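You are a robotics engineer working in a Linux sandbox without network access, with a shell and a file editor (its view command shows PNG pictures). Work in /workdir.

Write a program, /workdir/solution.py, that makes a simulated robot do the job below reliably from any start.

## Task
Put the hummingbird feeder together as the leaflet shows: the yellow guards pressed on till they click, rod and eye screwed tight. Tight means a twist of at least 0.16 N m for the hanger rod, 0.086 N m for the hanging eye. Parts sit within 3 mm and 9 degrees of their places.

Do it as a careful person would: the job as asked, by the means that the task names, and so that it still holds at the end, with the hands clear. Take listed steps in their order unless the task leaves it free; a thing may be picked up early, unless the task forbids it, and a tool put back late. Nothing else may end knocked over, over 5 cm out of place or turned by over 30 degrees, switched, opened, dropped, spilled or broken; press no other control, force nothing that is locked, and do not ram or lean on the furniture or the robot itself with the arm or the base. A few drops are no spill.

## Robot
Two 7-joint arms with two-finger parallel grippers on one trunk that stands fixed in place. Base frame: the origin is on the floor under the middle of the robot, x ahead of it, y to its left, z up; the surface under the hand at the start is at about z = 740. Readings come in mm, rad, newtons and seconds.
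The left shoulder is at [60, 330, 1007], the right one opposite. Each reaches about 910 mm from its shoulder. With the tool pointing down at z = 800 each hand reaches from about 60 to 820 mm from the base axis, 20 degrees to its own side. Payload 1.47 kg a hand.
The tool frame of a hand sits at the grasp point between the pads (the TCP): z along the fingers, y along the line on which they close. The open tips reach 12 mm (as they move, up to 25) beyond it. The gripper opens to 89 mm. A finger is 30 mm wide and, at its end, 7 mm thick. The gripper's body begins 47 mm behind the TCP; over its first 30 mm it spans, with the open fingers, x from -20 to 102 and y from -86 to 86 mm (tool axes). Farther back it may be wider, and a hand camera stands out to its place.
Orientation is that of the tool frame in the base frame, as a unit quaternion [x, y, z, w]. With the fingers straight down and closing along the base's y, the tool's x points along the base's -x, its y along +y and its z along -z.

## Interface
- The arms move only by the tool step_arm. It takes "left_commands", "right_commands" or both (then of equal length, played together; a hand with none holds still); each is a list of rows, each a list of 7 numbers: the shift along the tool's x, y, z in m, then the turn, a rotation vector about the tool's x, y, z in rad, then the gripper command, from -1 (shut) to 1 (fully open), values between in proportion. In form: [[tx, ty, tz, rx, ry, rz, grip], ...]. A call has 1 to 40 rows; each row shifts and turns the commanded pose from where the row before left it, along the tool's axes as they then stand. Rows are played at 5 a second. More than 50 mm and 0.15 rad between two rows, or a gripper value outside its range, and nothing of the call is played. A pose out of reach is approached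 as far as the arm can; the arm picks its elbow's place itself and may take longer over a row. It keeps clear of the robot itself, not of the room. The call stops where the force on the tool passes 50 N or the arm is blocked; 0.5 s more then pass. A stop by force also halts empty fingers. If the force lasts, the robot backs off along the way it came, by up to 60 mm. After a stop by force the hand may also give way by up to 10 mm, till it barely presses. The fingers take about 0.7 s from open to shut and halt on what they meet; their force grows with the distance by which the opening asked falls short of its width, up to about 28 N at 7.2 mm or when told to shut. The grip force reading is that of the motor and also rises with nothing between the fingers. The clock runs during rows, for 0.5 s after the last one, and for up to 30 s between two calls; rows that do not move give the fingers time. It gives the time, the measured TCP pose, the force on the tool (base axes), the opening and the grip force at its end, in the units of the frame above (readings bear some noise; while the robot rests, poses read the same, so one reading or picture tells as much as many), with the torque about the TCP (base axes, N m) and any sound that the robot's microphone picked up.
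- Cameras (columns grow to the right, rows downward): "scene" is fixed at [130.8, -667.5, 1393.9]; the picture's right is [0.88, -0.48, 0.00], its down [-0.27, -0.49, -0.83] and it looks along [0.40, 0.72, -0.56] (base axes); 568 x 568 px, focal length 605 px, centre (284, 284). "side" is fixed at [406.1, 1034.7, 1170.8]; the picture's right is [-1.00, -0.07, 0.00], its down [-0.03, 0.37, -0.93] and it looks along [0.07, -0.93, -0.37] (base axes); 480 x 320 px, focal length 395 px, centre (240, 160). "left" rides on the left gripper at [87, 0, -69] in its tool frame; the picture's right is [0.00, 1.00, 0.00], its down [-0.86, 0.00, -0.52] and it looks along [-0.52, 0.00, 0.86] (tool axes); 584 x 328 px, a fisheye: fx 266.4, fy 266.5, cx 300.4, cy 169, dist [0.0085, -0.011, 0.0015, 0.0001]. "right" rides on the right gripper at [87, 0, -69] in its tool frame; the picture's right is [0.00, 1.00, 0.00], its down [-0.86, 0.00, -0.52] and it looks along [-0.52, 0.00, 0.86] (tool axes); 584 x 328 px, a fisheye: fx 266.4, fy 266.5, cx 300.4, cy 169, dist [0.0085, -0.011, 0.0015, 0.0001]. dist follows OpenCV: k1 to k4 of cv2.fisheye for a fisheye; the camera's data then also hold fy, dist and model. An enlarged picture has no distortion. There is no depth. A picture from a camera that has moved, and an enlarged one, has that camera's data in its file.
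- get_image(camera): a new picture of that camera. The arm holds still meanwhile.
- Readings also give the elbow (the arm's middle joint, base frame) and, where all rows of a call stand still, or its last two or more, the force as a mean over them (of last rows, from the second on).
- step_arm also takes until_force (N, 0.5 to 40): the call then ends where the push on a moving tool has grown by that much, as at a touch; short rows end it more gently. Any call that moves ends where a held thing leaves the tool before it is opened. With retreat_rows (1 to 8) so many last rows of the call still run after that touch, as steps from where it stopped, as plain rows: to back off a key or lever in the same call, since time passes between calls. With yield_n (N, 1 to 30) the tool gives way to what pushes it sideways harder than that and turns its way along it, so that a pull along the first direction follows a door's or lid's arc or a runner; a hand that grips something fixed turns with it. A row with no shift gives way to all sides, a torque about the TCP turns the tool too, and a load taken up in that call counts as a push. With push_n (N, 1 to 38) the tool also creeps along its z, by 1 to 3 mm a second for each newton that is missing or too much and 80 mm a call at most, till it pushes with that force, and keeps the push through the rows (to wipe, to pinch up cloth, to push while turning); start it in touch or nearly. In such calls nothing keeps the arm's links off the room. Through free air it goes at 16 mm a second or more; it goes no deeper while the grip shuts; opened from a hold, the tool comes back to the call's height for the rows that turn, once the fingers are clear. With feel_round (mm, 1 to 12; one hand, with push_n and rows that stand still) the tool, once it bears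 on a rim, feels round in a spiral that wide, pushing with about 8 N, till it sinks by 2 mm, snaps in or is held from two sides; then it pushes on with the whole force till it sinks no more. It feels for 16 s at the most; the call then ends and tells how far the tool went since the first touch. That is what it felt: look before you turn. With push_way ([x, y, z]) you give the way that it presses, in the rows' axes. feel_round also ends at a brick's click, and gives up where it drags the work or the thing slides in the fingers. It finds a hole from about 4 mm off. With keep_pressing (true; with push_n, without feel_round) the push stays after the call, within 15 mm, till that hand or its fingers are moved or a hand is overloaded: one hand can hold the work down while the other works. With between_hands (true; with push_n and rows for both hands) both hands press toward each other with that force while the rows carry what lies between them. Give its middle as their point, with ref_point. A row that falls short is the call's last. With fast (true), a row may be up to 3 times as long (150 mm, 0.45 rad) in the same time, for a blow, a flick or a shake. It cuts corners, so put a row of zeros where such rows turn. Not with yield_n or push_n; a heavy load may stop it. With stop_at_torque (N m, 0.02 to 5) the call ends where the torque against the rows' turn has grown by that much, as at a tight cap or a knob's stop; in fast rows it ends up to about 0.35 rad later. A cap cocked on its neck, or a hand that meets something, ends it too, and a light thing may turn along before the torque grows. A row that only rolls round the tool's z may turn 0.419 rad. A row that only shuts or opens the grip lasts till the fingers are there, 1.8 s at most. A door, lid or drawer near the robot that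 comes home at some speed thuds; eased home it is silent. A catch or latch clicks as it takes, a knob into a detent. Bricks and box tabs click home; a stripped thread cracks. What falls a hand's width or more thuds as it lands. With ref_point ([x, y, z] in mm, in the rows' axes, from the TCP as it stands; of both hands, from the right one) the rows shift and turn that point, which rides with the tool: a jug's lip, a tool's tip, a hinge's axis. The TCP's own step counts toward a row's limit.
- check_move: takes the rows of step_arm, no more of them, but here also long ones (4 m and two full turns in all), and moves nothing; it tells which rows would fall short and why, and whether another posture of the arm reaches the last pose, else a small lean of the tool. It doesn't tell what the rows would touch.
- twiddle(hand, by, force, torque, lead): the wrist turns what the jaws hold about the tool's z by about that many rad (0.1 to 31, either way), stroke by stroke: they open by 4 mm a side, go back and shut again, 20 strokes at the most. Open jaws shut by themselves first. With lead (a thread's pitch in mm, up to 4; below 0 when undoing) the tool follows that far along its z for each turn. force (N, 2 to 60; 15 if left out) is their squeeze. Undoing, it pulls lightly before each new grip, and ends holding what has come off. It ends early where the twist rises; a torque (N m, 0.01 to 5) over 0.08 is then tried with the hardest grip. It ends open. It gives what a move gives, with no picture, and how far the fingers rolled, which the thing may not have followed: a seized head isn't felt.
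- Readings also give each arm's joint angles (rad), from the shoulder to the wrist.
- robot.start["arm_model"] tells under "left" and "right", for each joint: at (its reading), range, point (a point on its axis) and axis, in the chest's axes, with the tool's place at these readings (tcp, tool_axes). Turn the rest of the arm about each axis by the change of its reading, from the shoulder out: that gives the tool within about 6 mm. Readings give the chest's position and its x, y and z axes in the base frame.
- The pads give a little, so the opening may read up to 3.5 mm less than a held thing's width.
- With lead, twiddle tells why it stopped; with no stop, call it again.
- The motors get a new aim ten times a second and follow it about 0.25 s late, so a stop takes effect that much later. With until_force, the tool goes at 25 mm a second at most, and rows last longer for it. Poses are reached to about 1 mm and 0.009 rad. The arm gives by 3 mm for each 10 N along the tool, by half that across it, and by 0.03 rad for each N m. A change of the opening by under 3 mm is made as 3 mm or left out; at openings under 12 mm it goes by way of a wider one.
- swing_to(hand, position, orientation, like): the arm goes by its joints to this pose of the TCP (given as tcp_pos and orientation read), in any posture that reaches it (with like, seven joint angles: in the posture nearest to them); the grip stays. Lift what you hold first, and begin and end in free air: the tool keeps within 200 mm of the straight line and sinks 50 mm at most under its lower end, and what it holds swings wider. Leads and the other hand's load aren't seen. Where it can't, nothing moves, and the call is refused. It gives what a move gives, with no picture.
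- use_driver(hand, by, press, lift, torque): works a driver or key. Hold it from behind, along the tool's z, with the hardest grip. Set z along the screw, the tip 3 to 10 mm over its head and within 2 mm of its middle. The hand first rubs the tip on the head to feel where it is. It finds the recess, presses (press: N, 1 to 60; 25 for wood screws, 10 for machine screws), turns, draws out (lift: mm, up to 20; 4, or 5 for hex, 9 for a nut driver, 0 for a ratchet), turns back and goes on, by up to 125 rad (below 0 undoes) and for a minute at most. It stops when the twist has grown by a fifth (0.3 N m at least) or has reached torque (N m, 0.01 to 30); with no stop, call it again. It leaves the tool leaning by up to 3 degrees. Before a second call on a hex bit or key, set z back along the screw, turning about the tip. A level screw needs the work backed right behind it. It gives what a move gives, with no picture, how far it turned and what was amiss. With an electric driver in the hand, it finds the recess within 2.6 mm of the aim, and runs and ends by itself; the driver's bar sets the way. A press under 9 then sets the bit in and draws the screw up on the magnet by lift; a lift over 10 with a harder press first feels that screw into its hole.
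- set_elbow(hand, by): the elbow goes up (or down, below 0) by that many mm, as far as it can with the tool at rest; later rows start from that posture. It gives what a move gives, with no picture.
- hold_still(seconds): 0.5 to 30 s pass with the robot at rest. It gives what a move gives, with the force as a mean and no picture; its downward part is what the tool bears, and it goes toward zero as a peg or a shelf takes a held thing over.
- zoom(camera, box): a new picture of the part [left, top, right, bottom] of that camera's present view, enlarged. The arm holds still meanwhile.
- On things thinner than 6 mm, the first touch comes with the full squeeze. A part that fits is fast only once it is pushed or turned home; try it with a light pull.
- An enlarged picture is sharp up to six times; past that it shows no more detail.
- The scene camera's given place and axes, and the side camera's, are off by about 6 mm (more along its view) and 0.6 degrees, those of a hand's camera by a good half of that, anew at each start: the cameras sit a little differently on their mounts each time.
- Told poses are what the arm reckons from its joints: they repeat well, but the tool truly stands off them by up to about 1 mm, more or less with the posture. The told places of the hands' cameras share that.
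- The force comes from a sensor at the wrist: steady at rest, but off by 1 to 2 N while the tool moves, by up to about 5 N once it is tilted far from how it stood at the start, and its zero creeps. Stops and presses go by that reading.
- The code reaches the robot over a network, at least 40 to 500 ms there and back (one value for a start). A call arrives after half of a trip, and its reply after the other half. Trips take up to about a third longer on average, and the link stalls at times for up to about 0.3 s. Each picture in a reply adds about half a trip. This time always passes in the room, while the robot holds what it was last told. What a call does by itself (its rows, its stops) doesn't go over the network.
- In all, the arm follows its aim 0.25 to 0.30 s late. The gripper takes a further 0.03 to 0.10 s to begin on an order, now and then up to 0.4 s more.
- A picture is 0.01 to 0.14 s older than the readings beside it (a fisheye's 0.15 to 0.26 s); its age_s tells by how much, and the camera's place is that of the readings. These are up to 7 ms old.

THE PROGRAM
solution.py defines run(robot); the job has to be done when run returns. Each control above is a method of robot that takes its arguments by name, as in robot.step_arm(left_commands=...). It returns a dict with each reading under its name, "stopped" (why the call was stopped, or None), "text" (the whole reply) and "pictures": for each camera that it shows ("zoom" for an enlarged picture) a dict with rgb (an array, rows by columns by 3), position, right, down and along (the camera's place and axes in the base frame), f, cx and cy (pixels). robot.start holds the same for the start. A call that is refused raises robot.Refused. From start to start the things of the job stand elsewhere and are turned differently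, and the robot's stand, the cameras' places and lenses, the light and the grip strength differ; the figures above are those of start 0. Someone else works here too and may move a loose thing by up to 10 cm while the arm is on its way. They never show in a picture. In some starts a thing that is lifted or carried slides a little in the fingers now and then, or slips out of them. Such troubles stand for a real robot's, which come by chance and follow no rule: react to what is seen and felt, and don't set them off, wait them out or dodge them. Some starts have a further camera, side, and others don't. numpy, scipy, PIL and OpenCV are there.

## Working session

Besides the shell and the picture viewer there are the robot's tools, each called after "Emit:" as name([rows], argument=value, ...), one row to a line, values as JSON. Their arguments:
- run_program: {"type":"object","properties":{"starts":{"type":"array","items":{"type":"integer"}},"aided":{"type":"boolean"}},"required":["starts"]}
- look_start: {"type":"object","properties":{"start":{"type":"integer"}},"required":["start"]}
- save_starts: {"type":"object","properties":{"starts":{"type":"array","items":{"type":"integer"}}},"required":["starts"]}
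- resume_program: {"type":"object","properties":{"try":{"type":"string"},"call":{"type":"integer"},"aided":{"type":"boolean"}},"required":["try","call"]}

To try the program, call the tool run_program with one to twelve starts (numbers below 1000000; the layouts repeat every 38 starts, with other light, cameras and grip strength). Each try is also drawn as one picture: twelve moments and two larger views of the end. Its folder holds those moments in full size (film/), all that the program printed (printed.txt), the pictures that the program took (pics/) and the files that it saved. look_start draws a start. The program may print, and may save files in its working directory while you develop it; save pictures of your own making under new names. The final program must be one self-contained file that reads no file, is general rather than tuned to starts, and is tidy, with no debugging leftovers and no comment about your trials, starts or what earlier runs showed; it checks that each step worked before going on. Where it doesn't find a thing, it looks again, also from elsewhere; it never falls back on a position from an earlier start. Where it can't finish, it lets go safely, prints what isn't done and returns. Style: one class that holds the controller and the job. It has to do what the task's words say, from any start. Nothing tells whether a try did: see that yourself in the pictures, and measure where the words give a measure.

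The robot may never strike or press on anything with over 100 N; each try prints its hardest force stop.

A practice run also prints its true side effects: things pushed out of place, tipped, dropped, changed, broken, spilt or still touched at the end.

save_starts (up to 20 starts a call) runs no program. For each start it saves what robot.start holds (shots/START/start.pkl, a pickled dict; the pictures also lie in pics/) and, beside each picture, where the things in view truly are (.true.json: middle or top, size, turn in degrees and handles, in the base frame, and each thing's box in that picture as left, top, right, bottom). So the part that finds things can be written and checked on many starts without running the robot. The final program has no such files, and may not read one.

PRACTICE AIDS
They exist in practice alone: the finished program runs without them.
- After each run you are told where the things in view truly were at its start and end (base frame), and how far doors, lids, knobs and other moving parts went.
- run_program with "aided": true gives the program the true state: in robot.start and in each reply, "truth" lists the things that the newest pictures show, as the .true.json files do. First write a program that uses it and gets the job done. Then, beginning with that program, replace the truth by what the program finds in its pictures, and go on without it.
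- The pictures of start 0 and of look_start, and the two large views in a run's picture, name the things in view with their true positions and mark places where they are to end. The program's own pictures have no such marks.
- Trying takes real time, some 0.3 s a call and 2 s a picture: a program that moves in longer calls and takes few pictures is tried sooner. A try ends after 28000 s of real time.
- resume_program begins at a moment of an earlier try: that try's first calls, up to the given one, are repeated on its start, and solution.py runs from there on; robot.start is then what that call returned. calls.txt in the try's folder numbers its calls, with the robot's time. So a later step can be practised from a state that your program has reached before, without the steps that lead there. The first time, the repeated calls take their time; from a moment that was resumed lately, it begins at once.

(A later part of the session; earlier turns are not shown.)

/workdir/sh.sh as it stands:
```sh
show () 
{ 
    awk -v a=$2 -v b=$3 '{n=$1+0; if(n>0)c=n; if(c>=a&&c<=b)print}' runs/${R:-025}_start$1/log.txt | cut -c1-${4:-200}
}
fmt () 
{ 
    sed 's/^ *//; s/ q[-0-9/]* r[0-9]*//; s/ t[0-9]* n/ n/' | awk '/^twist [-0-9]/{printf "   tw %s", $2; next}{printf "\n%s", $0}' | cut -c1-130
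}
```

```bash
cd /workdir; . ./sh.sh; export R=029; show 331 790 812 230; show 305 436 447 200
```

```text
  790 R t1394 n4  [540.7 -47.3 226.3] e [ 0.2  0.4 -0.5] y57 q41/-13/-29 r3990 F [ 1.   0.5 -0.4] Mz -0.02 w 49.6 
  791 fit load [545.27 -40.5  213.43] d [-0.01 -0.   -0.  ] yaw -3.7 (+0.0) lean 0.3 share 0.98 moat [545.0, -40.0] y82.0 t0 z[199. 223.] | cover [557.0, -20.0] y-66.0 t0 z[36. 60.] | basin [558.0, -20.0] y36.0 t0 z[ 0. 68.]
  792 fit feeder [558.99 -20.01   0.  ] d [ 0.2  -0.01 -0.  ] yaw 26.3 (+0.0) lean 0.0 share 0.85 basin [558.0, -20.0] y36.0 t0 z[ 0. 68.] | rod [558.0, -20.0] y114.0 t0 z[ 56. 185.] | cover [557.0, -20.0] y-66.0 t0 z[36. 60.]
  793 R t1396 n3  [555.2 -26.7 226.5] e [ 0.8  0.1 -0.3] y57 q41/-12/-28 r3998 F [ 1.3  0.9 -0.6] Mz -0.02 w 49.6 
  794 R t1397 n3  [554.5 -26.9 217.4] e [ 0.1 -0.1 -0.4] y57 q41/-12/-28 r4001 F [ 1.2  0.8 -0.8] Mz -0.02 w 49.6 
  795 R t1399 n20 {'until_force': 4.0} [555.  -26.7 212. ] e [ 0.6  0.1 34.2] y57 q41/-12/-28 r4009 F [0.8 0.6 0.1] Mz -0.02 w 49.6 stopped in row 6 (right hand): the force on the tool changed by as much as was asked
  796 R t1401 n18 {'until_force': 8.0} [554.9 -26.7 211.9] e [ 0.5  0.1 34.1] y57 q41/-12/-28 r4020 F [0.1 0.3 0.3] Mz -0.02 w 49.6 stopped in row 5 (right hand): the force on the tool changed by as much as was asked
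  797 R t1405 n3 {'push_n': 8, 'feel_round': 4} [555.2 -27.6 202.3] e [ 0.8 -0.8 -9.6] y57 q41/-11/-28 r4057 F [-0.8 -0.2  5.3] Mz -0.02 w 49.6 the right tool went since the first touch: [-0.3, -1.2, -9.6] stopped in row 3 (right 
  798 R t1407 n4  [555.4 -27.8 222.6] e [ 0.2 -0.2 -0.2] y57 q40/-11/-28 r4063 F [ 1.3  0.7 -0.7] Mz -0.03 w 49.6 
  799 R t1409 n4  [540.4 -47.3 226.3] e [-0.3  0.4 -0.5] y57 q40/-11/-29 r4065 F [ 1.   0.4 -0.8] Mz -0.03 w 49.6 
  800 fit load [544.95 -40.58 213.39] d [-0.01 -0.01  0.  ] yaw -3.6 (-0.0) lean 0.3 share 0.98 moat [545.0, -40.0] y82.0 t0 z[199. 223.] | cover [558.0, -20.0] y-66.0 t0 z[36. 60.] | basin [559.0, -20.0] y36.0 t0 z[ 0. 68.]
  801 fit feeder [559.09 -19.98   0.  ] d [ 0.09  0.03 -0.  ] yaw 26.3 (+0.0) lean 0.0 share 0.83 basin [559.0, -20.0] y36.0 t0 z[ 0. 68.] | rod [559.0, -20.0] y114.0 t0 z[ 56. 185.] | cover [558.0, -20.0] y-66.0 t0 z[36. 60.]
  802 R t1411 n3  [554.8 -26.7 226.1] e [ 0.3  0.  -0.7] y57 q40/-11/-28 r4072 F [ 1.   0.6 -0.8] Mz -0.03 w 49.6 
  803 R t1412 n3  [554.  -26.6 217.7] e [-0.5  0.1 -0.1] y57 q40/-11/-28 r4074 F [ 1.2  0.8 -0.7] Mz -0.02 w 49.6 
  804 R t1414 n2  [555.3 -26.3 217.6] e [ 0.5  0.6 -0.3] y57 q40/-11/-28 r4075 F [ 1.   0.8 -0.6] Mz -0.03 w 49.6 
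  805 R t1415 n2  [554.  -27.4 217.4] e [-0.2 -0.2 -0.6] y57 q40/-11/-28 r4077 F [ 1.   0.9 -0.6] Mz -0.02 w 49.6 
  806 R t1420 n20 {'until_force': 4.0} [554.8 -27.1 178.3] e [0.6 0.1 0.3] y57 q40/-10/-28 r4086 F [1.  0.7 0.3] Mz -0.02 w 49.6 
 807 R t1422 n1  [554.5 -27.3 177.8] e [ 0.3 -0.1 -0.2] y57 q40/-10/-28 r4093 F [0.9 0.7 0.3] Mz -0.02 w 61.7 
 808 R t1424 n6  [554.2 -27.4 247.5] e [-0.  -0.2 -0.5] y57 q39/-10/-28 r4096 F [ 0.9  0.6 -0.4] Mz -0.02 w 61.7 
 > check_seat right moat@[559. -20. 152.]
  809 fit feeder [559.49 -19.46   0.  ] d [ 0.4   0.53 -0.  ] yaw 26.3 (+0.0) lean 0.0 share 0.60 basin [559.0, -20.0] y36.0 t0 z[ 0. 68.] | moat [559.0, -20.0] y82.0 t0 z[151. 175.] | rod [559.0, -20.0] y114.0 t0 z[ 56. 185.]
  810 fit moat [559.54 -19.5  151.7 ] d [ 0.05 -0.04 -0.  ] yaw -3.7 (+0.0) lean 0.0 share 0.69 basin [559.0, -20.0] y36.0 t0 z[ 0. 68.] | moat [559.0, -20.0] y82.0 t0 z[151. 175.] | rod [559.0, -20.0] y114.0 t0 z[ 56. 185.]
 ==== step 23 screw_on ('eye',) call 810 cpu 124 real 4100
 > shift eye@[802. 129.  11.]
  > pick plan(left eye cost 15.6 yaw 8 pitch 54 h1 -> [558. 175.  31.] yaw -17 pitch -18)
   811 R t1428 n11  [ 379.5 -440.   250.1] e [-0.5  0.   0.1] y0 q15/-28/-5 r4106 F [ 1.   0.9 -0.7] Mz -0.02 w 61.7 
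   812 L t1430 n1  [380.3 439.4 250.1] e [ 0.3 -0.6  0.1] y0 q23/-35/-1 r4108 F [-0.2  0.7  0.5] Mz -0.01 w 32.9 
  436 L t653 n7  [512.5 141.1 120.2] e [-0.5  0.2  0.6] y-30 q35/-12/-10 r1382 F [ 0.  -0.5  0.5] Mz 0.02 w 0.0 
 ==== step 16 add ('guard', 4) call 436 cpu 70 real 1382
 > shift guard@[ 683. -423.    2.]
  > pick plan(right guard cost 13.4 yaw -102 pitch -15 h0 -> [562. -62.  26.] yaw 28 pitch 66)
   437 L t656 n9  [378.7 439.2 250.3] e [-1.3 -0.8  0.3] y0 q15/-28/-5 r1385 F [ 0.2 -0.4  1. ] Mz 0.03 w 0.0 
   438 R t660 n18  [ 677.6 -444.6   93.3] e [-0.9 -0.2  0.1] y-102 q12/-40/64 r1392 F [ 0.1 -0.5 -0.2] Mz -0.01 w 28.8 
   > scan right
   440 fit guard [ 682.99 -424.79    2.46] d [-0.11 -1.33  0.16] yaw -11.8 (+0.6) lean 87.8 share 0.99 guard [682.0, -431.0] y170.0 t86 z[-9. 14.]
   441 R t662 n5  [ 677.9 -446.1   45.2] e [-0.7 -0.4 -0. ] y-102 q11/-37/61 r1398 F [-0.5 -0.2 -0.3] Mz -0.02 w 28.8 
   442 R t664 n5 {'until_force': 5.0} [ 677.5 -445.6   22.9] e [-1.1  0.1 -0.6] y-102 q11/-36/60 r1400 F [-0.4 -0.1 -0.2] Mz -0.02 w 28.8 
   443 R t665 n1  [ 677.5 -445.6   23.2] e [-1.1  0.1 -0.3] y-102 q11/-36/60 r1402 F [-0.5 -0.2 -0.1] Mz -0.02 w 16.8 
   444 R t667 n4  [ 677.1 -446.3   43.4] e [-1.5 -0.6 -0.1] y-102 q12/-38/61 r1406 F [-0.3 -0.4 -0.3] Mz -0.01 w 16.8 
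  > set_down right . inf
   445 R t674 n30  [561.3 -61.7  40.9] e [-0.4  0.3  0.3] y28 q102/-65/-116 r1418 F [-0.2 -0.3 -0.2] Mz 0.01 w 16.8 
   446 R t676 n7 {'until_force': 4.0} [561.9 -61.2  26.9] e [ 0.2  0.8 13.3] y28 q122/-69/-60 r1424 F [ 0.  -0.7  0.2] Mz 0.02 w 16.8 right hand out of reach, approached as far as the arm can: row 5 (
 PRINT Setback: the right arm does not reach its goal. 
 > recover
  > let_go
   447 R t678 n4  [561.5 -60.7  66.8] e [-0.4  0.5 -0.1] y27 q119/-75/-65 r1428 F [-0.2 -0.3 -0.2] Mz 0.01 w 16.8 
   > set_down right .
```

```bash
cd /workdir; wc -l src/*.py; sed -n 1,290p src/50_job.py
```

```text
   10 src/00_head.py
  202 src/10_geom.py
  102 src/15_parts.py
  163 src/20_cam.py
  107 src/30_find.py
  139 src/40_hand.py
 1178 src/50_job.py
 1901 total
# ---------------------------------------------------------------- the job

TABLE_HEIGHT = 740.0
HOVER = 70.0                # height above a grip from which the hand looks at it
MARGIN = 12.0               # gap kept on the way
LEAFLET_SLOPE = 0.36        # the leaflet leans back from the mat's far edge by this much for each mm of height
ATTEMPTS = 10
SIDE = {'left': 1, 'right': -1}
OTHER = {'left': 'right', 'right': 'left'}
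PITCHES = (0, 15, -15, 30, -30, 42, 54)
STATIONS = ((560, 230), (470, 110), (680, 150), (470, 400), (660, 420))      # camera places on a hand's side
COVER_TOP = RIM + PLATE
ROD_FOOT = RIM + HUB_TOP

# Where each kind of part belongs within the feeder, and the height of the peg's top that it goes over.
SEATS = {
    'cover': ([frame(UP * RIM)], STUD_TOP),
    'flower': ([T @ frame([PORT_RADIUS, 0, COVER_TOP], T[:3, :3].T) for T in QUARTERS], RIM + PORT_TOP),
    'guard': ([T @ frame([PORT_RADIUS, 0, COVER_TOP + FLOWER_TOP]) for T in QUARTERS], RIM + PORT_TOP),
    'perch': ([T @ frame([POST_RADIUS, 0, COVER_TOP]) for T in QUARTERS], RIM + POST_TOP),
    'rod': ([frame(UP * ROD_FOOT)], STUD_TOP),
    'moat': ([frame(UP * (ROD_FOOT + COLLAR_TOP))], ROD_FOOT + ROD_TOP),
    'eye': ([frame(UP * (ROD_FOOT + COLLAR_TOP + MOAT_TOP))], ROD_FOOT + ROD_TOP),
}
# The screwed parts: the twist that is tight and the one to aim at (N m), the thread's pitch, and the
# width and height of the grip that turns them down.
THREADS = {
    'rod': Record(tight=0.16, aim=0.29, lead=1.3, width=17.8, tips=COLLAR_TOP - 10),
    'eye': Record(tight=0.086, aim=0.19, lead=1.0, width=3.4, tips=26),
}
STROKES = 13                # at most, to turn a part down its thread
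SEATED_TWIST = 0.06         # N m; a part that takes this much has come to its seat
STROKE_START, STROKE_END = 135.0, -125.0        # the hand's roll, in degrees
LAST_TURN = 40.0            # degrees that one grip may turn to make a part tight


class Setback(Exception):
    """A step didn't go as planned and has to be begun afresh."""


class OutOfReach(Setback):
    """An arm came to the end of one of its ranges."""


class FeederJob:
    """Drives the robot and builds the feeder. Heights are reckoned from the top of the mat."""

    def __init__(self, robot):
        self.robot, self.last = robot, robot.start
        self.troubles = (Setback, robot.Refused, ValueError, cv2.error)     # the last two from a baffling picture
        self.floor = dict.fromkeys(HANDS, TABLE_HEIGHT + MAT_THICKNESS)
        self.mount = dict.fromkeys(HANDS)
        self.opening = dict.fromkeys(HANDS, FULLY_OPEN)
        self.held = dict.fromkeys(HANDS)
        self.aim, self.shoulder, self.wide, self.lens, self.mat_colour = {}, {}, {}, {}, {}
        for hand in HANDS:
            self.aim[hand] = self.pose(hand)
            self.shoulder[hand] = (np.array(robot.start['chest position']) - UP * self.floor[hand]
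                                   + robot.start['arm_model'][hand]['point'][0])
            picture = robot.start['pictures'][hand]
            self.wide[hand] = make_view(picture, picture['position'] - UP * self.floor[hand], None)
            self.lens[hand] = np.linalg.inv(self.pose(hand)) @ self.wide[hand].told
        self.mat = None         # the mat's middle, axes and half sizes
        self.site = None        # where the feeder is to be built
        self.feeder = None      # the frame of the basin on its site, turned as the cover is
        self.parts = []         # those at rest; seat is a mounted part's frame within the feeder
        self.strays = []        # places of patches of colour that weren't recognised
        self.tried = []         # the tool's poses for the grips of the present step
        self.idle = None        # what the turning hand's sensor read while it was free
        self.heard = ''
        self.setbacks = 0
        self.chance = np.random.default_rng(0)

    # ------------------------------------------------------------ moving

    def pose(self, hand):
        return frame(np.array(self.last[f'{hand}_tcp_pos']) - UP * self.floor[hand],
                     Rotation.from_quat(self.last[f'{hand}_orientation']).as_matrix())

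    def width(self, hand):
        return self.last[f'{hand}_gripper_width']

    def force(self, hand):
        return np.array(self.last.get(f'{hand}_mean force', self.last[f'{hand}_contact_force']), float)

    def facing(self, hand, place):
        return bearing(place[:2] - self.shoulder[hand][:2])

    def roll(self, hand, T):
        return wrap(tool_yaw(T) - self.facing(hand, T[:3, 3]))

    def stretch(self, hand, T):
        """How far from the shoulder the arm has to reach for a pose."""
        wrist = T[:3, 3] - TOOL_LENGTH * T[:3, 2] - self.shoulder[hand]
        along = wrist @ T[:3, 2]
        return np.hypot(along, np.linalg.norm(wrist - along * T[:3, 2]) - WRIST_OFFSET)

    def within_reach(self, hand, T):
        """The pose, drawn toward the shoulder as far as it takes for the arm to reach it."""
        while self.stretch(hand, T) > ARM_REACH:
            T = shifted(T, -4 * heading(self.facing(hand, T[:3, 3])))
        return T

    def between(self, hand, start, goal, pace):
        """Poses, one to a row, that lead straight from start to goal without passing the wrist's stop."""
        first, last = (np.array([*T[:3, 3], *tool_swing(T), self.facing(hand, T[:3, 3]) + self.roll(hand, T)])
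                       for T in (start, goal))
        change = last - first
        count = max(np.linalg.norm(change[:3]) / pace,
                    (np.linalg.norm(change[3:6]) + np.radians(abs(change[6]))) / 0.145)
        return [frame(p[:3], Rotation.from_rotvec(p[3:6]).as_matrix() @ tool_axes(p[6]))
                for p in np.linspace(first, last, max(1, int(np.ceil(count))) + 1)[1:]]

    def follow(self, hand, poses, **stops):
        """Takes the tool through poses, a row each, and tells whether one of the stops cut that short."""
        for first in range(0, len(poses), 40):
            rows = []
            for T in poses[first:first + 40]:
                step = np.linalg.inv(self.aim[hand]) @ T
                rows.append(np.round([*step[:3, 3] / 1000, *Rotation.from_matrix(step[:3, :3]).as_rotvec(),
                                      2 * self.opening[hand] / FULLY_OPEN - 1], 7).tolist())
                self.aim[hand] = T
            self.last = self.robot.step_arm(**{f'{hand}_commands': rows}, **stops)
            self.heard += self.last['text']
            short = 'out of reach' in self.last['text']
            if short or self.last['stopped'] or 'push_n' in stops:
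                self.aim[hand] = self.pose(hand)
            if self.held[hand] and self.width(hand) < max(1.0, self.held[hand].width - 6):
                lost, self.held[hand] = self.held[hand], None
                raise Setback(f'the {lost.kind} slipped out of the fingers')
            if short:
                raise OutOfReach(f'the {hand} arm does not reach its goal')
            if self.last['stopped'] and not stops:
                raise Setback(self.last['stopped'])
            if self.last['stopped']:
                return True
        return False

    def move(self, hand, *goals, pace=45.0, rest=1):
        """Moves the tool through free air, straight from goal to goal."""
        for _ in range(2):
            poses = [self.aim[hand]]
            for goal in goals:
                poses += self.between(hand, poses[-1], goal, pace) + [goal]
            self.follow(hand, poses[1:] + poses[-1:] * (rest - 1))
            miss = np.linalg.inv(self.aim[hand]) @ self.pose(hand)
            distance, angle = np.linalg.norm(miss[:3, 3]), Rotation.from_matrix(miss[:3, :3]).magnitude()
            if distance < (1.5 if rest > 1 else 5.0) and angle < (0.012 if rest > 1 else 0.04):
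                return
            self.follow(hand, poses[-1:] * 3)
            self.aim[hand], goals, rest = self.pose(hand), goals[-1:], 3
        if distance > 3.0 or angle > 0.03:
            raise Setback(f'the {hand} hand fell short of its goal')

    def settle(self, hand, goal):
        """Brings the tool to a nearby pose as exactly as the joints allow."""
        self.move(hand, goal, pace=10.0, rest=2)
        for _ in range(2):
            miss = goal[:3, 3] - self.pose(hand)[:3, 3]
            if np.hypot(*miss[:2]) > 0.35:
                self.follow(hand, [shifted(self.aim[hand], 0.7 * miss)] * 2)

    def lower(self, hand, depth, pace, force=4.0):
        """Lowers the tool by depth or until it touches, and tells whether it did touch."""
        start = self.aim[hand]
        touched = self.follow(hand, self.between(hand, start, raised(start, -depth), pace), until_force=force)
        self.aim[hand] = raised(start, self.aim[hand][2, 3] - start[2, 3])
        return touched

    def rise(self, hand, height, pace=25.0, rest=1):
        self.move(hand, raised(self.aim[hand], height), pace=pace, rest=rest)

    def set_jaws(self, hand, opening):
        if opening != self.opening[hand]:
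            self.opening[hand] = opening
            self.follow(hand, [self.aim[hand]])

    def bulk(self, hand, T):
        """The columns that the hand and its load take up in this pose."""
        movers, load = hand_columns(T, max(self.opening[hand], self.width(hand))), self.held[hand]
        return np.vstack([movers, columns(load.kind, T @ np.linalg.inv(load.hold))]) if load else movers

    def standing(self, without=None):
        """The columns of everything at rest."""
        return np.vstack([np.zeros((0, 5))] + [columns(part.kind, part.T) for part in self.parts if part is not without]
                         + [[[*place[:2], 0, 20, 12]] for place in self.strays])

    def leaflet_gap(self, movers):
        depth = (movers[:, :2] - self.mat.middle) @ self.mat.axes[:, 0] + movers[:, 4]
        return (self.mat.half[0] + 8 + LEAFLET_SLOPE * movers[:, 2] - depth).min()

    def lifted(self, hand, T, standing=None):
        """The pose, raised as far as it takes to keep the hand and its load clear of everything."""
        movers = self.bulk(hand, T)
        sideways, above = gaps(movers, self.standing() if standing is None else standing)
        return raised(T, MARGIN - min(above[sideways < MARGIN].min(initial=MARGIN), movers[:, 2].min()))

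    def cross(self, hand, goal, rest=1):
        """Takes the hand to a pose, over whatever is in the way but no higher than it must."""
        corners = [self.aim[hand], goal]
        if self.mat is not None and apart(corners[0][:3, 3], goal[:3, 3]) > 25:
            for index, T in enumerate(corners[:]):
                sweep = self.leaflet_gap(np.array([[*T[:2, 3], T[2, 3] + 40, 0, 115]]))
                if sweep < 0:
                    corners.insert(-1 if index else 1, shifted(T, np.append(sweep * self.mat.axes[:, 0], 0)))
        standing = self.standing()
        path = [T for a, b in zip(corners, corners[1:]) for T in self.between(hand, a, b, 12.0)]
        heights = [(T[2, 3], self.lifted(hand, T, standing)[2, 3]) for T in path]
        level = max([needed for height, needed in heights if needed > height + 1], default=None)
        if level is not None:
            corners[1:-1] = [self.within_reach(hand, raised(T, max(0, level - T[2, 3]))) for T in corners]
        self.move(hand, *[b for a, b in zip(corners, corners[1:]) if not np.allclose(a, b)] or [goal], rest=rest)

    def cramp(self, hand):
        """How far the upper arm has turned out of its easy posture, in rad; a wrist bent over backward counts as 2."""
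        angles = self.last[f'{hand}_joint angles']
        return max(abs(angles[0]), abs(angles[2]), 2.0 * (angles[5] < 0.3))

    def park(self, hand):
        """Takes a hand out of the way and, unless it carries something, its arm back to an easy posture."""
        T = frame([380, 440 * SIDE[hand], 250], tool_axes(0))
        if np.linalg.norm(self.aim[hand][:3, 3] - T[:3, 3]) > 10:
            self.cross(hand, T)
        if self.cramp(hand) > 0.7 and not self.held[hand]:
            with contextlib.suppress(self.robot.Refused):
                self.last = self.robot.swing_to(hand=hand, position=(T[:3, 3] + UP * self.floor[hand]).tolist(),
                                                orientation=Rotation.from_matrix(T[:3, :3]).as_quat().tolist(),
                                                like=EASY_POSTURE)
            self.aim[hand] = self.pose(hand)

    def travel(self, hand, goal, rest=1):
        """Takes the hand to a pose; an arm that winds itself up on the way sets out afresh from the side."""
        with contextlib.suppress(OutOfReach):
            self.cross(hand, goal, rest)
            if self.cramp(hand) < 2.3 or self.held[hand]:
                return
        self.park(hand)
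        self.cross(hand, goal, rest)

    def take_over(self, hand):
        """Gets a hand ready to work alone."""
        self.park(OTHER[hand])
        if self.cramp(hand) > 1.6:
            self.park(hand)

    def unwind(self, hand):
        """Rolls the wrist to the middle of its range."""
        model = self.robot.start['arm_model'][hand]
        angle = np.degrees(self.last[f'{hand}_joint angles'][6]) * np.sign(model['axis'][6][2])
        start = self.aim[hand]
        self.follow(hand, [rolled(start, -part) for part in np.linspace(0, angle, 10)])

    # ------------------------------------------------------------ looking

    def view_of(self, hand, picture):
        """A hand camera's picture. Its place is reckoned from the tool's reading, so that the two agree."""
        pose, lens, load = self.pose(hand), self.lens[hand], self.held[hand]
        view = make_view(picture, pose[:3, 3] + camera_axes(picture) @ lens[:3, :3].T @ lens[:3, 3], self.mount[hand])
        view.screens = placed(finger_solids(self.width(hand)), pose)
        view.load = placed(KINDS[load.kind].solids, self.carried(hand)) if load else []
        return view

    def picture(self, hand):
        return self.view_of(hand, self.robot.get_image(camera=hand)['pictures'][hand])

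    def zoom(self, hand, point, radius):
        wide, camera = self.wide[hand], self.pose(hand) @ self.lens[hand]
        if self.mount[hand] is not None:
            camera = camera @ self.mount[hand]
        half = wide.f * np.arctan(radius / np.linalg.norm(point - camera[:3, 3]))
        box = np.clip(project(wide, point, camera) + [[-half], [half]], 0, wide.rgb.shape[1::-1])
        if np.ptp(box, axis=0).min() < half:
            raise Setback('a thing is out of view')
        return self.view_of(hand, self.robot.zoom(camera=hand, box=box.ravel().tolist())['pictures']['zoom'])

    def carried(self, hand):
        return self.pose(hand) @ np.linalg.inv(self.held[hand].hold)

    def loose(self, kind=None):
        return [part for part in self.parts if part.seat is None and kind in (None, part.kind)]

    def mounted(self, kind=None):
        return [part for part in self.parts if part.seat is not None and kind in (None, part.kind)]

    def note_mounted(self, kind, seat):
        self.parts.append(Record(kind=kind, T=self.feeder @ seat, seat=seat, level=True, down=False, fast=False))
        return self.parts[-1]

    def forget(self, part):
        self.parts = [other for other in self.parts if other is not part]
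```

```bash
cd /workdir; sed -n 291,600p src/50_job.py
```

```text
    def inside_mat(self, places):
        """How far places lie inside the mat's edge."""
        return (self.mat.half - np.abs((places[..., :2] - self.mat.middle) @ self.mat.axes)).min(axis=-1)

    def ground(self, place, radius):
        """The height on which a thing at this place rests, and whether it can lie level there."""
        if self.mounted('cover') and apart(place, self.feeder[:3, 3]) < 88:
            return COVER_TOP, False
        depth = self.inside_mat(place)
        return (0.0 if depth > -radius / 2 else -MAT_THICKNESS), depth > 0.6 * radius + 5 or depth < -radius - 5

    def edge_beds(self, place):
        """The (height, tilt) with which a thing at this place may hang over the mat's nearest edge."""
        local = (place[:2] - self.mat.middle) @ self.mat.axes
        side = np.argmin(self.mat.half - np.abs(local))
        edge = np.cross(UP, [*self.mat.axes[:, side] * np.sign(local[side]), 0])
        return [(-MAT_THICKNESS, Rotation.from_rotvec(tilt * edge, degrees=True).as_matrix()) for tilt in (10, 19)]

    def measure_mat(self, views):
        points = []
        for hand, view in views.items():
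            self.mat_colour[hand] = mat_colour(view)
            if self.mat_colour[hand] is None:
                raise Setback('the mat is not in view')
            mask = colour_masks(view, self.mat_colour[hand])['mat'] & (sight(view, all_pixels(view))[..., 2] < -0.5)
            mask = cv2.morphologyEx(mask.astype(np.uint8), cv2.MORPH_OPEN, np.ones((5, 5), np.uint8))
            _, labels, stats, _ = cv2.connectedComponentsWithStats(mask)
            points.append(on_level(view, all_pixels(view)[labels == 1 + stats[1:, 4].argmax()], 0)[:, :2])
        points = np.vstack(points)
        axes = turn('z', wrap(cv2.minAreaRect(points.astype(np.float32))[2], 90))[:2, :2]
        low, high = np.percentile(points @ axes, [0.05, 99.95], axis=0)
        self.mat = Record(middle=axes @ (low + high) / 2, axes=axes, half=(high - low) / 2)

    def colours(self, hand, view):
        """A picture's colour masks, and under 'table' the pixels that show where parts can lie."""
        local = np.abs((on_level(view, all_pixels(view), 6)[..., :2] - self.mat.middle) @ self.mat.axes)
        return {**colour_masks(view, self.mat_colour[hand]), 'table': np.all(local < self.mat.half + (-4, 70), axis=-1)}

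    def look_from(self, hand, place):
        """Sets the hand's camera high over a place, looking straight down."""
        self.take_over(hand)
        axes = tool_axes(0, 31)
        self.travel(hand, frame([*place[:2], 335] - axes @ self.lens[hand][:3, 3], axes), rest=3)

    def examine(self, hand, kinds, place):
        """Takes a close look at a place and notes the part, of one of these kinds, that lies there."""
        size = max(KINDS[kind].size for kind in kinds)
        view = self.zoom(hand, place, size + 20 if size > 90 else 50)
        ground, level = self.ground(place, 30 if 'perch' in kinds else min(size, 25))
        view.screens += [solid for solid in self.feeder_solids(place, 80) if skin(solid)[:, 2].max() > ground + 1]
        beds = [(ground, UPRIGHT)] + ([] if level or ground > 0 else self.edge_beds(place))
        masks, lens = self.colours(hand, view), view.T[:3, 3]
        kind, T, quality = identify(view, masks, kinds, unit(place - lens), beds, level)
        if quality > 0.3 and lean(T) > 150:     # an underside's edges fit the top too, so try that on the very spot
            kind, T, quality = identify(view, masks, [kind], unit(carry(T, KINDS[kind].middle) - lens), beds, level)
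        if quality < 0.3:
            return None
        if not level and lean(T) < 2 and abs(T[2, 3]) < 1:
            T, level = frame([*T[:2, 3], 0], turn('z', bearing(T[:, 0]))), True
        part = Record(kind=kind, T=T, seat=None, level=level)
        for other in self.loose(kind):
            if apart(middle(other), middle(part)) < 0.5 * KINDS[kind].size + 5:
                self.forget(other)
        self.parts.append(part)
        if len(self.loose(kind) + self.mounted(kind)) > KINDS[kind].count:
            self.forget(self.loose(kind)[0])
        return part

    def bare_cover(self, view):
        """The pixels in which the mounted cover should show with nothing on it."""
        bare = paint(view, [carry(cover.T, KINDS['cover'].skins[0]) for cover in self.mounted('cover')])
        for part in self.parts:
            if part.kind == 'basin':
                bare &= ~paint(view, [carry(part.T, KINDS['basin'].hulls[1])], 4)
            elif part.kind != 'cover':
                bare &= ~surroundings(view, part, 3)
        return bare

    def scan(self, hand):
        """Brings the list of loose parts up to date with a wide picture."""
        view = self.picture(hand)
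        masks, pixels = self.colours(hand, view), all_pixels(view)
        drop = -sight(view, pixels)[..., 2]
        areas = ((view.T[2, 3] - 6) / view.f) ** 2 / np.maximum(drop, 0.1) ** 3
        clear = (drop > 0.6) & in_picture(view, pixels, 12) & ~paint(view, [skin(s) for s in view.screens], 3)
        taken = {id(part): surroundings(view, part, 5) for part in self.parts}
        for part in self.loose():
            drawn = outline(view, part.kind, part.T)
            shown = drawn & clear & ~np.any([drawn & False] + [m for key, m in taken.items() if key != id(part)], 0)
            if shown.sum() > 0.7 * drawn.sum() > 20 and masks[KINDS[part.kind].colour][shown].mean() < 0.25:
                self.forget(part)
        known = np.any([clear & False] + [taken[id(part)] for part in self.parts], axis=0)
        bare = self.bare_cover(view)
        self.strays = [place for place in self.strays if not sample(clear.astype(np.uint8), project(view, place))[0]]
        for colour in ('red', 'white', 'black', 'yellow'):
            mask = (masks[colour] & masks['table'] & clear).astype(np.uint8)
            mask = cv2.morphologyEx(mask, cv2.MORPH_CLOSE if colour == 'black' else cv2.MORPH_OPEN, np.ones((3, 3)))
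            count, labels = cv2.connectedComponents(mask)
            lost = colour != 'red' and colour in [KINDS[kind].colour for kind in self.missing()]
            for label in range(1, count):
                patch = (labels == label) & (~known | (bare & lost))
                area = areas[patch].sum()
                if area < (350 if colour == 'white' else 90):
                    continue
                pixel = np.average(pixels[patch], axis=0, weights=areas[patch])
                on_cover = self.ground(on_level(view, pixel, COVER_TOP + 6), 0)[0] > 0
                place = on_level(view, pixel, 6 + COVER_TOP * on_cover)
                kinds = [kind for kind in kinds_for(colour, area) if len(self.mounted(kind)) < KINDS[kind].count]
                part = kinds and self.examine(hand, kinds, place)
                if part:
                    known |= surroundings(view, part, 5)
                    bare &= ~surroundings(view, part, 5)
                elif self.inside_mat(place) > 0:
                    self.strays.append(place)

    def missing(self):
        return [kind for kind, model in KINDS.items() if len(self.loose(kind) + self.mounted(kind)) < model.count]

    def survey(self):
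        """Looks the table over, from more and more places until every part is accounted for."""
        for index, (x, y) in enumerate(STATIONS):
            for hand in sorted(HANDS, key=lambda hand: -self.aim[hand][0, 3]):
                if index == 0 or self.missing():
                    self.set_jaws(hand, 0.0 if index % 2 else FULLY_OPEN)
                    self.look_from(hand, (x, y * SIDE[hand]))
                    self.scan(hand)

    def locate(self, view, part, span):
        """Where a part that lies near its noted place truly is."""
        all_round = part.kind not in ('cover', 'flower', 'perch', 'eye') and lean(part.T) < 45
        frames = [swung(part.T, middle(part), angle) for angle in ((0,) if all_round else range(-12, 13, 4))]
        view.screens += self.feeder_solids(middle(part), 70, lambda other: other is not part)
        T, share = refine(view, KINDS[part.kind].solids, frames, span, freedom(part.T, part.level))
        if share < 0.4:
            self.forget(part)
            raise Setback(f'the {part.kind} is not where it was')
        return T

    def check_side(self, view, part):
        """Looks from close by whether a part that can lie on its top lies the way up that was noted."""
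        model, upset = KINDS[part.kind], part.T[2, 2] < 0
        if part.level and abs(part.T[2, 2]) > 0.99 and any(rest[0] is UPSET for rest in model.rests):
            frames = sorted([part.T, turned_over(part)], key=lean)
            top, underside = (refine(view, model.solids, [T], 4, freedom(T))[1] for T in frames)
            if (underside > top + 0.07) != upset:
                part.T = turned_over(part)
                raise Setback(f'the {part.kind} lies the other way up')

    def feeder_solids(self, point, radius, wanted=lambda part: True):
        """Those solids of the mounted parts that come within radius of a point."""
        solids = []
        for part in filter(wanted, self.mounted()):
            for solid, points in zip(placed(KINDS[part.kind].solids, part.T), KINDS[part.kind].skins):
                if part.kind in THREADS and not part.down:      # it stands at an unknown height on its thread
                    solid.rims = []
                if np.linalg.norm(carry(part.T, [*points, points.mean(axis=0)]) - point, axis=1).min() < radius:
                    solids.append(solid)
        return solids

    def set_feeder(self, T):
        self.feeder = T
        for part in self.mounted():
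            part.T = T @ part.seat

    def locate_feeder(self, hand, point, radius, span=6, swing=12, doubt=0, slack=('flower', 'perch', 'eye')):
        """Refits the feeder's frame in a picture of a point of it, leaving out the slack kinds of part. It may
        have moved by span and turned by swing degrees; with no swing, only its round middle is matched.
        Shifts below doubt are ignored."""
        view = self.zoom(hand, point, radius)
        view.screens += view.load + self.feeder_solids(point, 2 * radius, lambda part: part.kind in slack)
        solids = self.feeder_solids(point, 1.3 * radius, lambda part: part.kind not in slack)
        if not swing or not self.mounted('cover'):
            swing, axis = 0, self.feeder[:3, 3]
            solids = [solid for solid in solids if solid.form == 'lathe' and apart(solid.T[:3, 3], axis) < 1]
        frames = [swung(self.feeder, point, angle) for angle in range(-swing, swing + 1, 4)]
        T, share = refine(view, placed(solids, np.linalg.inv(self.feeder)), frames, span,
                          (2, 2, 1e-3, 1e-5, 1e-5, 0.05 if swing else 1e-5))
        if share < 0.25:
            raise Setback('the feeder is not where it was')
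        if apart(T[:3, 3], self.feeder[:3, 3]) >= doubt:
            self.set_feeder(T)

    def look_at_feeder(self, hand, span):
        """Finds the feeder anew from high up, however it has turned."""
        self.look_from(hand, self.feeder[:3, 3] + [-70, 60 * SIDE[hand], 0])
        self.locate_feeder(hand, carry(self.feeder, UP * RIM), 110 + span, span, swing=44, slack=('eye',))

    def locate_load(self, hand, lifted):
        """Refits how the held part sits in the fingers. One that has slid since it was lifted can't be
        located well enough to go over a peg, and has to be set down and gripped anew."""
        load, T, axes = self.held[hand], self.carried(hand), self.pose(hand)[:3, :3]
        model, pinch = KINDS[load.kind], frame(load.pinch)
        view = self.zoom(hand, carry(T, UP * min(model.middle[2], 25)), min(model.size + 10, 60))
        view.screens += [] if lifted else self.feeder_solids(T[:3, 3], 70)
        solids, before = placed(model.solids, np.linalg.inv(pinch)), T @ pinch
        T, share = refine(view, solids, [before], 5, (2, 1, 0.02, 0.003, 0.003, 0.03), axes)
        slid = lifted and (share < 0.4 or apart(T[:3, 3], before[:3, 3]) > 1.2)
        if slid:
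            frames = [nudge(before, np.radians([0, 0, 0, 0, angle, 0]), axes) for angle in range(-12, 13, 3)]
            T, share = refine(view, solids, frames, 9, (0.05, 0.5, 3, 0.005, 0.04, 0.02), axes, axes[:, 0])
        if share > 0.35:
            load.hold = pinch @ np.linalg.inv(T) @ self.pose(hand)
        if slid:
            raise Setback(f'the {load.kind} sits badly in the fingers')

    # ------------------------------------------------------------ getting ready

    def touch_mat(self, hand):
        """Feels for the height of the mat."""
        place = self.free_spots(hand, self.shoulder[hand] + 450 * heading(-15 * SIDE[hand]), 25)[0][1]
        self.take_over(hand)
        self.set_jaws(hand, 0.0)
        above = frame(place + UP * (tip_reach(0) + 12), tool_axes(self.facing(hand, place)))
        self.travel(hand, raised(above, 30))
        self.move(hand, above, pace=15.0)
        if not self.lower(hand, 30, 1.5, force=3.0):
            raise Setback('the mat was not felt')
        error = self.pose(hand)[2, 3] - tip_reach(0)
        if abs(error) > 8:
            self.rise(hand, HOVER)
            raise Setback('something lies on the mat where it was felt for')
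        self.floor[hand] += error
        self.aim[hand] = raised(self.aim[hand], -error)
        self.rise(hand, HOVER)

    def calibrate(self, hand):
        """Finds how the camera truly sits on the hand, by looking at one part from several sides."""
        def awkwardness(part):
            distance = apart(middle(part), self.shoulder[hand])
            return (abs(distance - 470) + max(0, -SIDE[hand] * middle(part)[1]) + 60 * self.jitter()
                    + 150 * (part.kind == 'guard'))
        part = min((part for part in self.loose() if part.level and lean(part.T) < 1
                    and part.kind in ('flower', 'guard', 'perch', 'moat')), key=awkwardness, default=None)
        if part is None:
            raise Setback('there is no part to check the camera on')
        model, place = KINDS[part.kind], part.T[:3, 3]
        self.take_over(hand)
        self.set_jaws(hand, FULLY_OPEN)
        views, marks = [], []
        for roll, height, aside in ((-120, 60, 0), (-60, 80, -75), (0, 190, 0), (60, 80, 75), (120, 60, 0)):
            axes = tool_axes(self.facing(hand, place) + roll)
            stance = self.within_reach(hand, frame(middle(part) + UP * height + aside * axes[:, 1], axes))
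            self.travel(hand, self.within_reach(hand, self.lifted(hand, stance)), rest=3)
            views.append(self.zoom(hand, middle(part), model.size + 26))
            marks.append(project(views[-1], self.locate(views[-1], part, 20)[:3, 3]))

        def misses(x):
            mount = nudge(np.eye(4), x[:6])
            return np.concatenate([(project(view, place + [*x[6:], 0], view.told @ mount) - mark) / view.f
                                   * np.linalg.norm(view.told[:3, 3] - place) for view, mark in zip(views, marks)]
                                  + [x[:3] / 30, x[3:6] / 0.06])

        def scene(x, view):
            return model.solids, nudge(part.T, [*x[6:8], 0, 0, 0, x[8]]), view.told @ nudge(np.eye(4), x[:6])

        x, share = edge_fit(views, scene, [*least_squares(misses, np.zeros(8)).x, 0],
                            (3, 3, 3, 0.01, 0.01, 0.01, 2, 2, 0.1), spans=(1.0, 0.8, 0.6, 0.4), gap=0.7)
        if share < 0.4 or np.abs(misses(x[:8])).max() > 2:
            raise Setback(f'the pictures of the {hand} camera do not agree')
        self.mount[hand] = nudge(np.eye(4), x[:6])

    def look_round(self):
        views = {}
        for hand in HANDS:
            self.look_from(hand, (STATIONS[0][0], STATIONS[0][1] * SIDE[hand]))
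            views[hand] = self.picture(hand)
        self.measure_mat(views)
        self.parts = []
        self.survey()

    # ------------------------------------------------------------ planning

    def jitter(self):
        """A random cost that grows with the setbacks, so that a failed plan isn't simply repeated."""
        return self.chance.random() * min(self.setbacks, 3)

    def strain(self, hand, T):
        """How near a pose is to the ends of the arm's ranges; infinite beyond them."""
        stretch, roll, across = self.stretch(hand, T), self.roll(hand, T), -SIDE[hand] * T[1, 3]
        if stretch > ARM_REACH or abs(roll) > ROLL_RANGE or across > 220:
            return np.inf
        return (roll / ROLL_RANGE) ** 4 + max(0, across + 50) / 100 + max(0, stretch - 600) / 30

    def pose_cost(self, hand, T, opening, standing):
        """How awkward it is to come down into a pose; infinite where that can't be done."""
        strain = max(self.strain(hand, T), self.strain(hand, raised(T, HOVER)))
        if strain == np.inf:
            return strain
        movers = hand_columns(T, opening)
        gap = min(clearance(movers, standing), self.leaflet_gap(movers) + 4)
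        return strain + 12 / min(gap, 20) if gap > 1.5 and movers[:, 2].min() > -MAT_THICKNESS else np.inf

    def grip_cost(self, hand, part, grip, standing):
        """How awkward a grip is. It is the worse where the camera can't see the part, or where it was tried."""
        T = part.T @ grip.hold
        tries = sum(apart(T[:3, 3], old[:3, 3]) < 25 and np.trace(T[:3, :3].T @ old[:3, :3]) > 2.6
                    for old in self.tried)
        line = np.linspace(part.T[:3, 3] + 2 * UP, carry(T, self.lens[hand][:3, 3]), 20)
        blind = clearance(np.column_stack([line, line[:, 2], np.zeros(len(line))]), standing) < 0
        return (self.pose_cost(hand, T, jaw_opening(grip.width), standing) + grip.cost + self.jitter()
                + 5 * blind + (2 * tries if tries < 2 else np.inf))

    def plan(self, part, choices, ends, hands=HANDS, standing=None):
        """The best hand and grip to take a part to one of ends(hand, grip): (cost, tool pose, seat) triples."""
        standing = self.standing(part) if standing is None else standing
        starts = [(self.grip_cost(hand, part, grip, standing), hand, grip) for grip in choices for hand in hands]
        plans = []
        for cost, hand, grip in sorted((start for start in starts if start[0] < np.inf), key=lambda start: start[0]):
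            best = Record(cost=min([plan.cost for plan in plans], default=np.inf), end=None)
```

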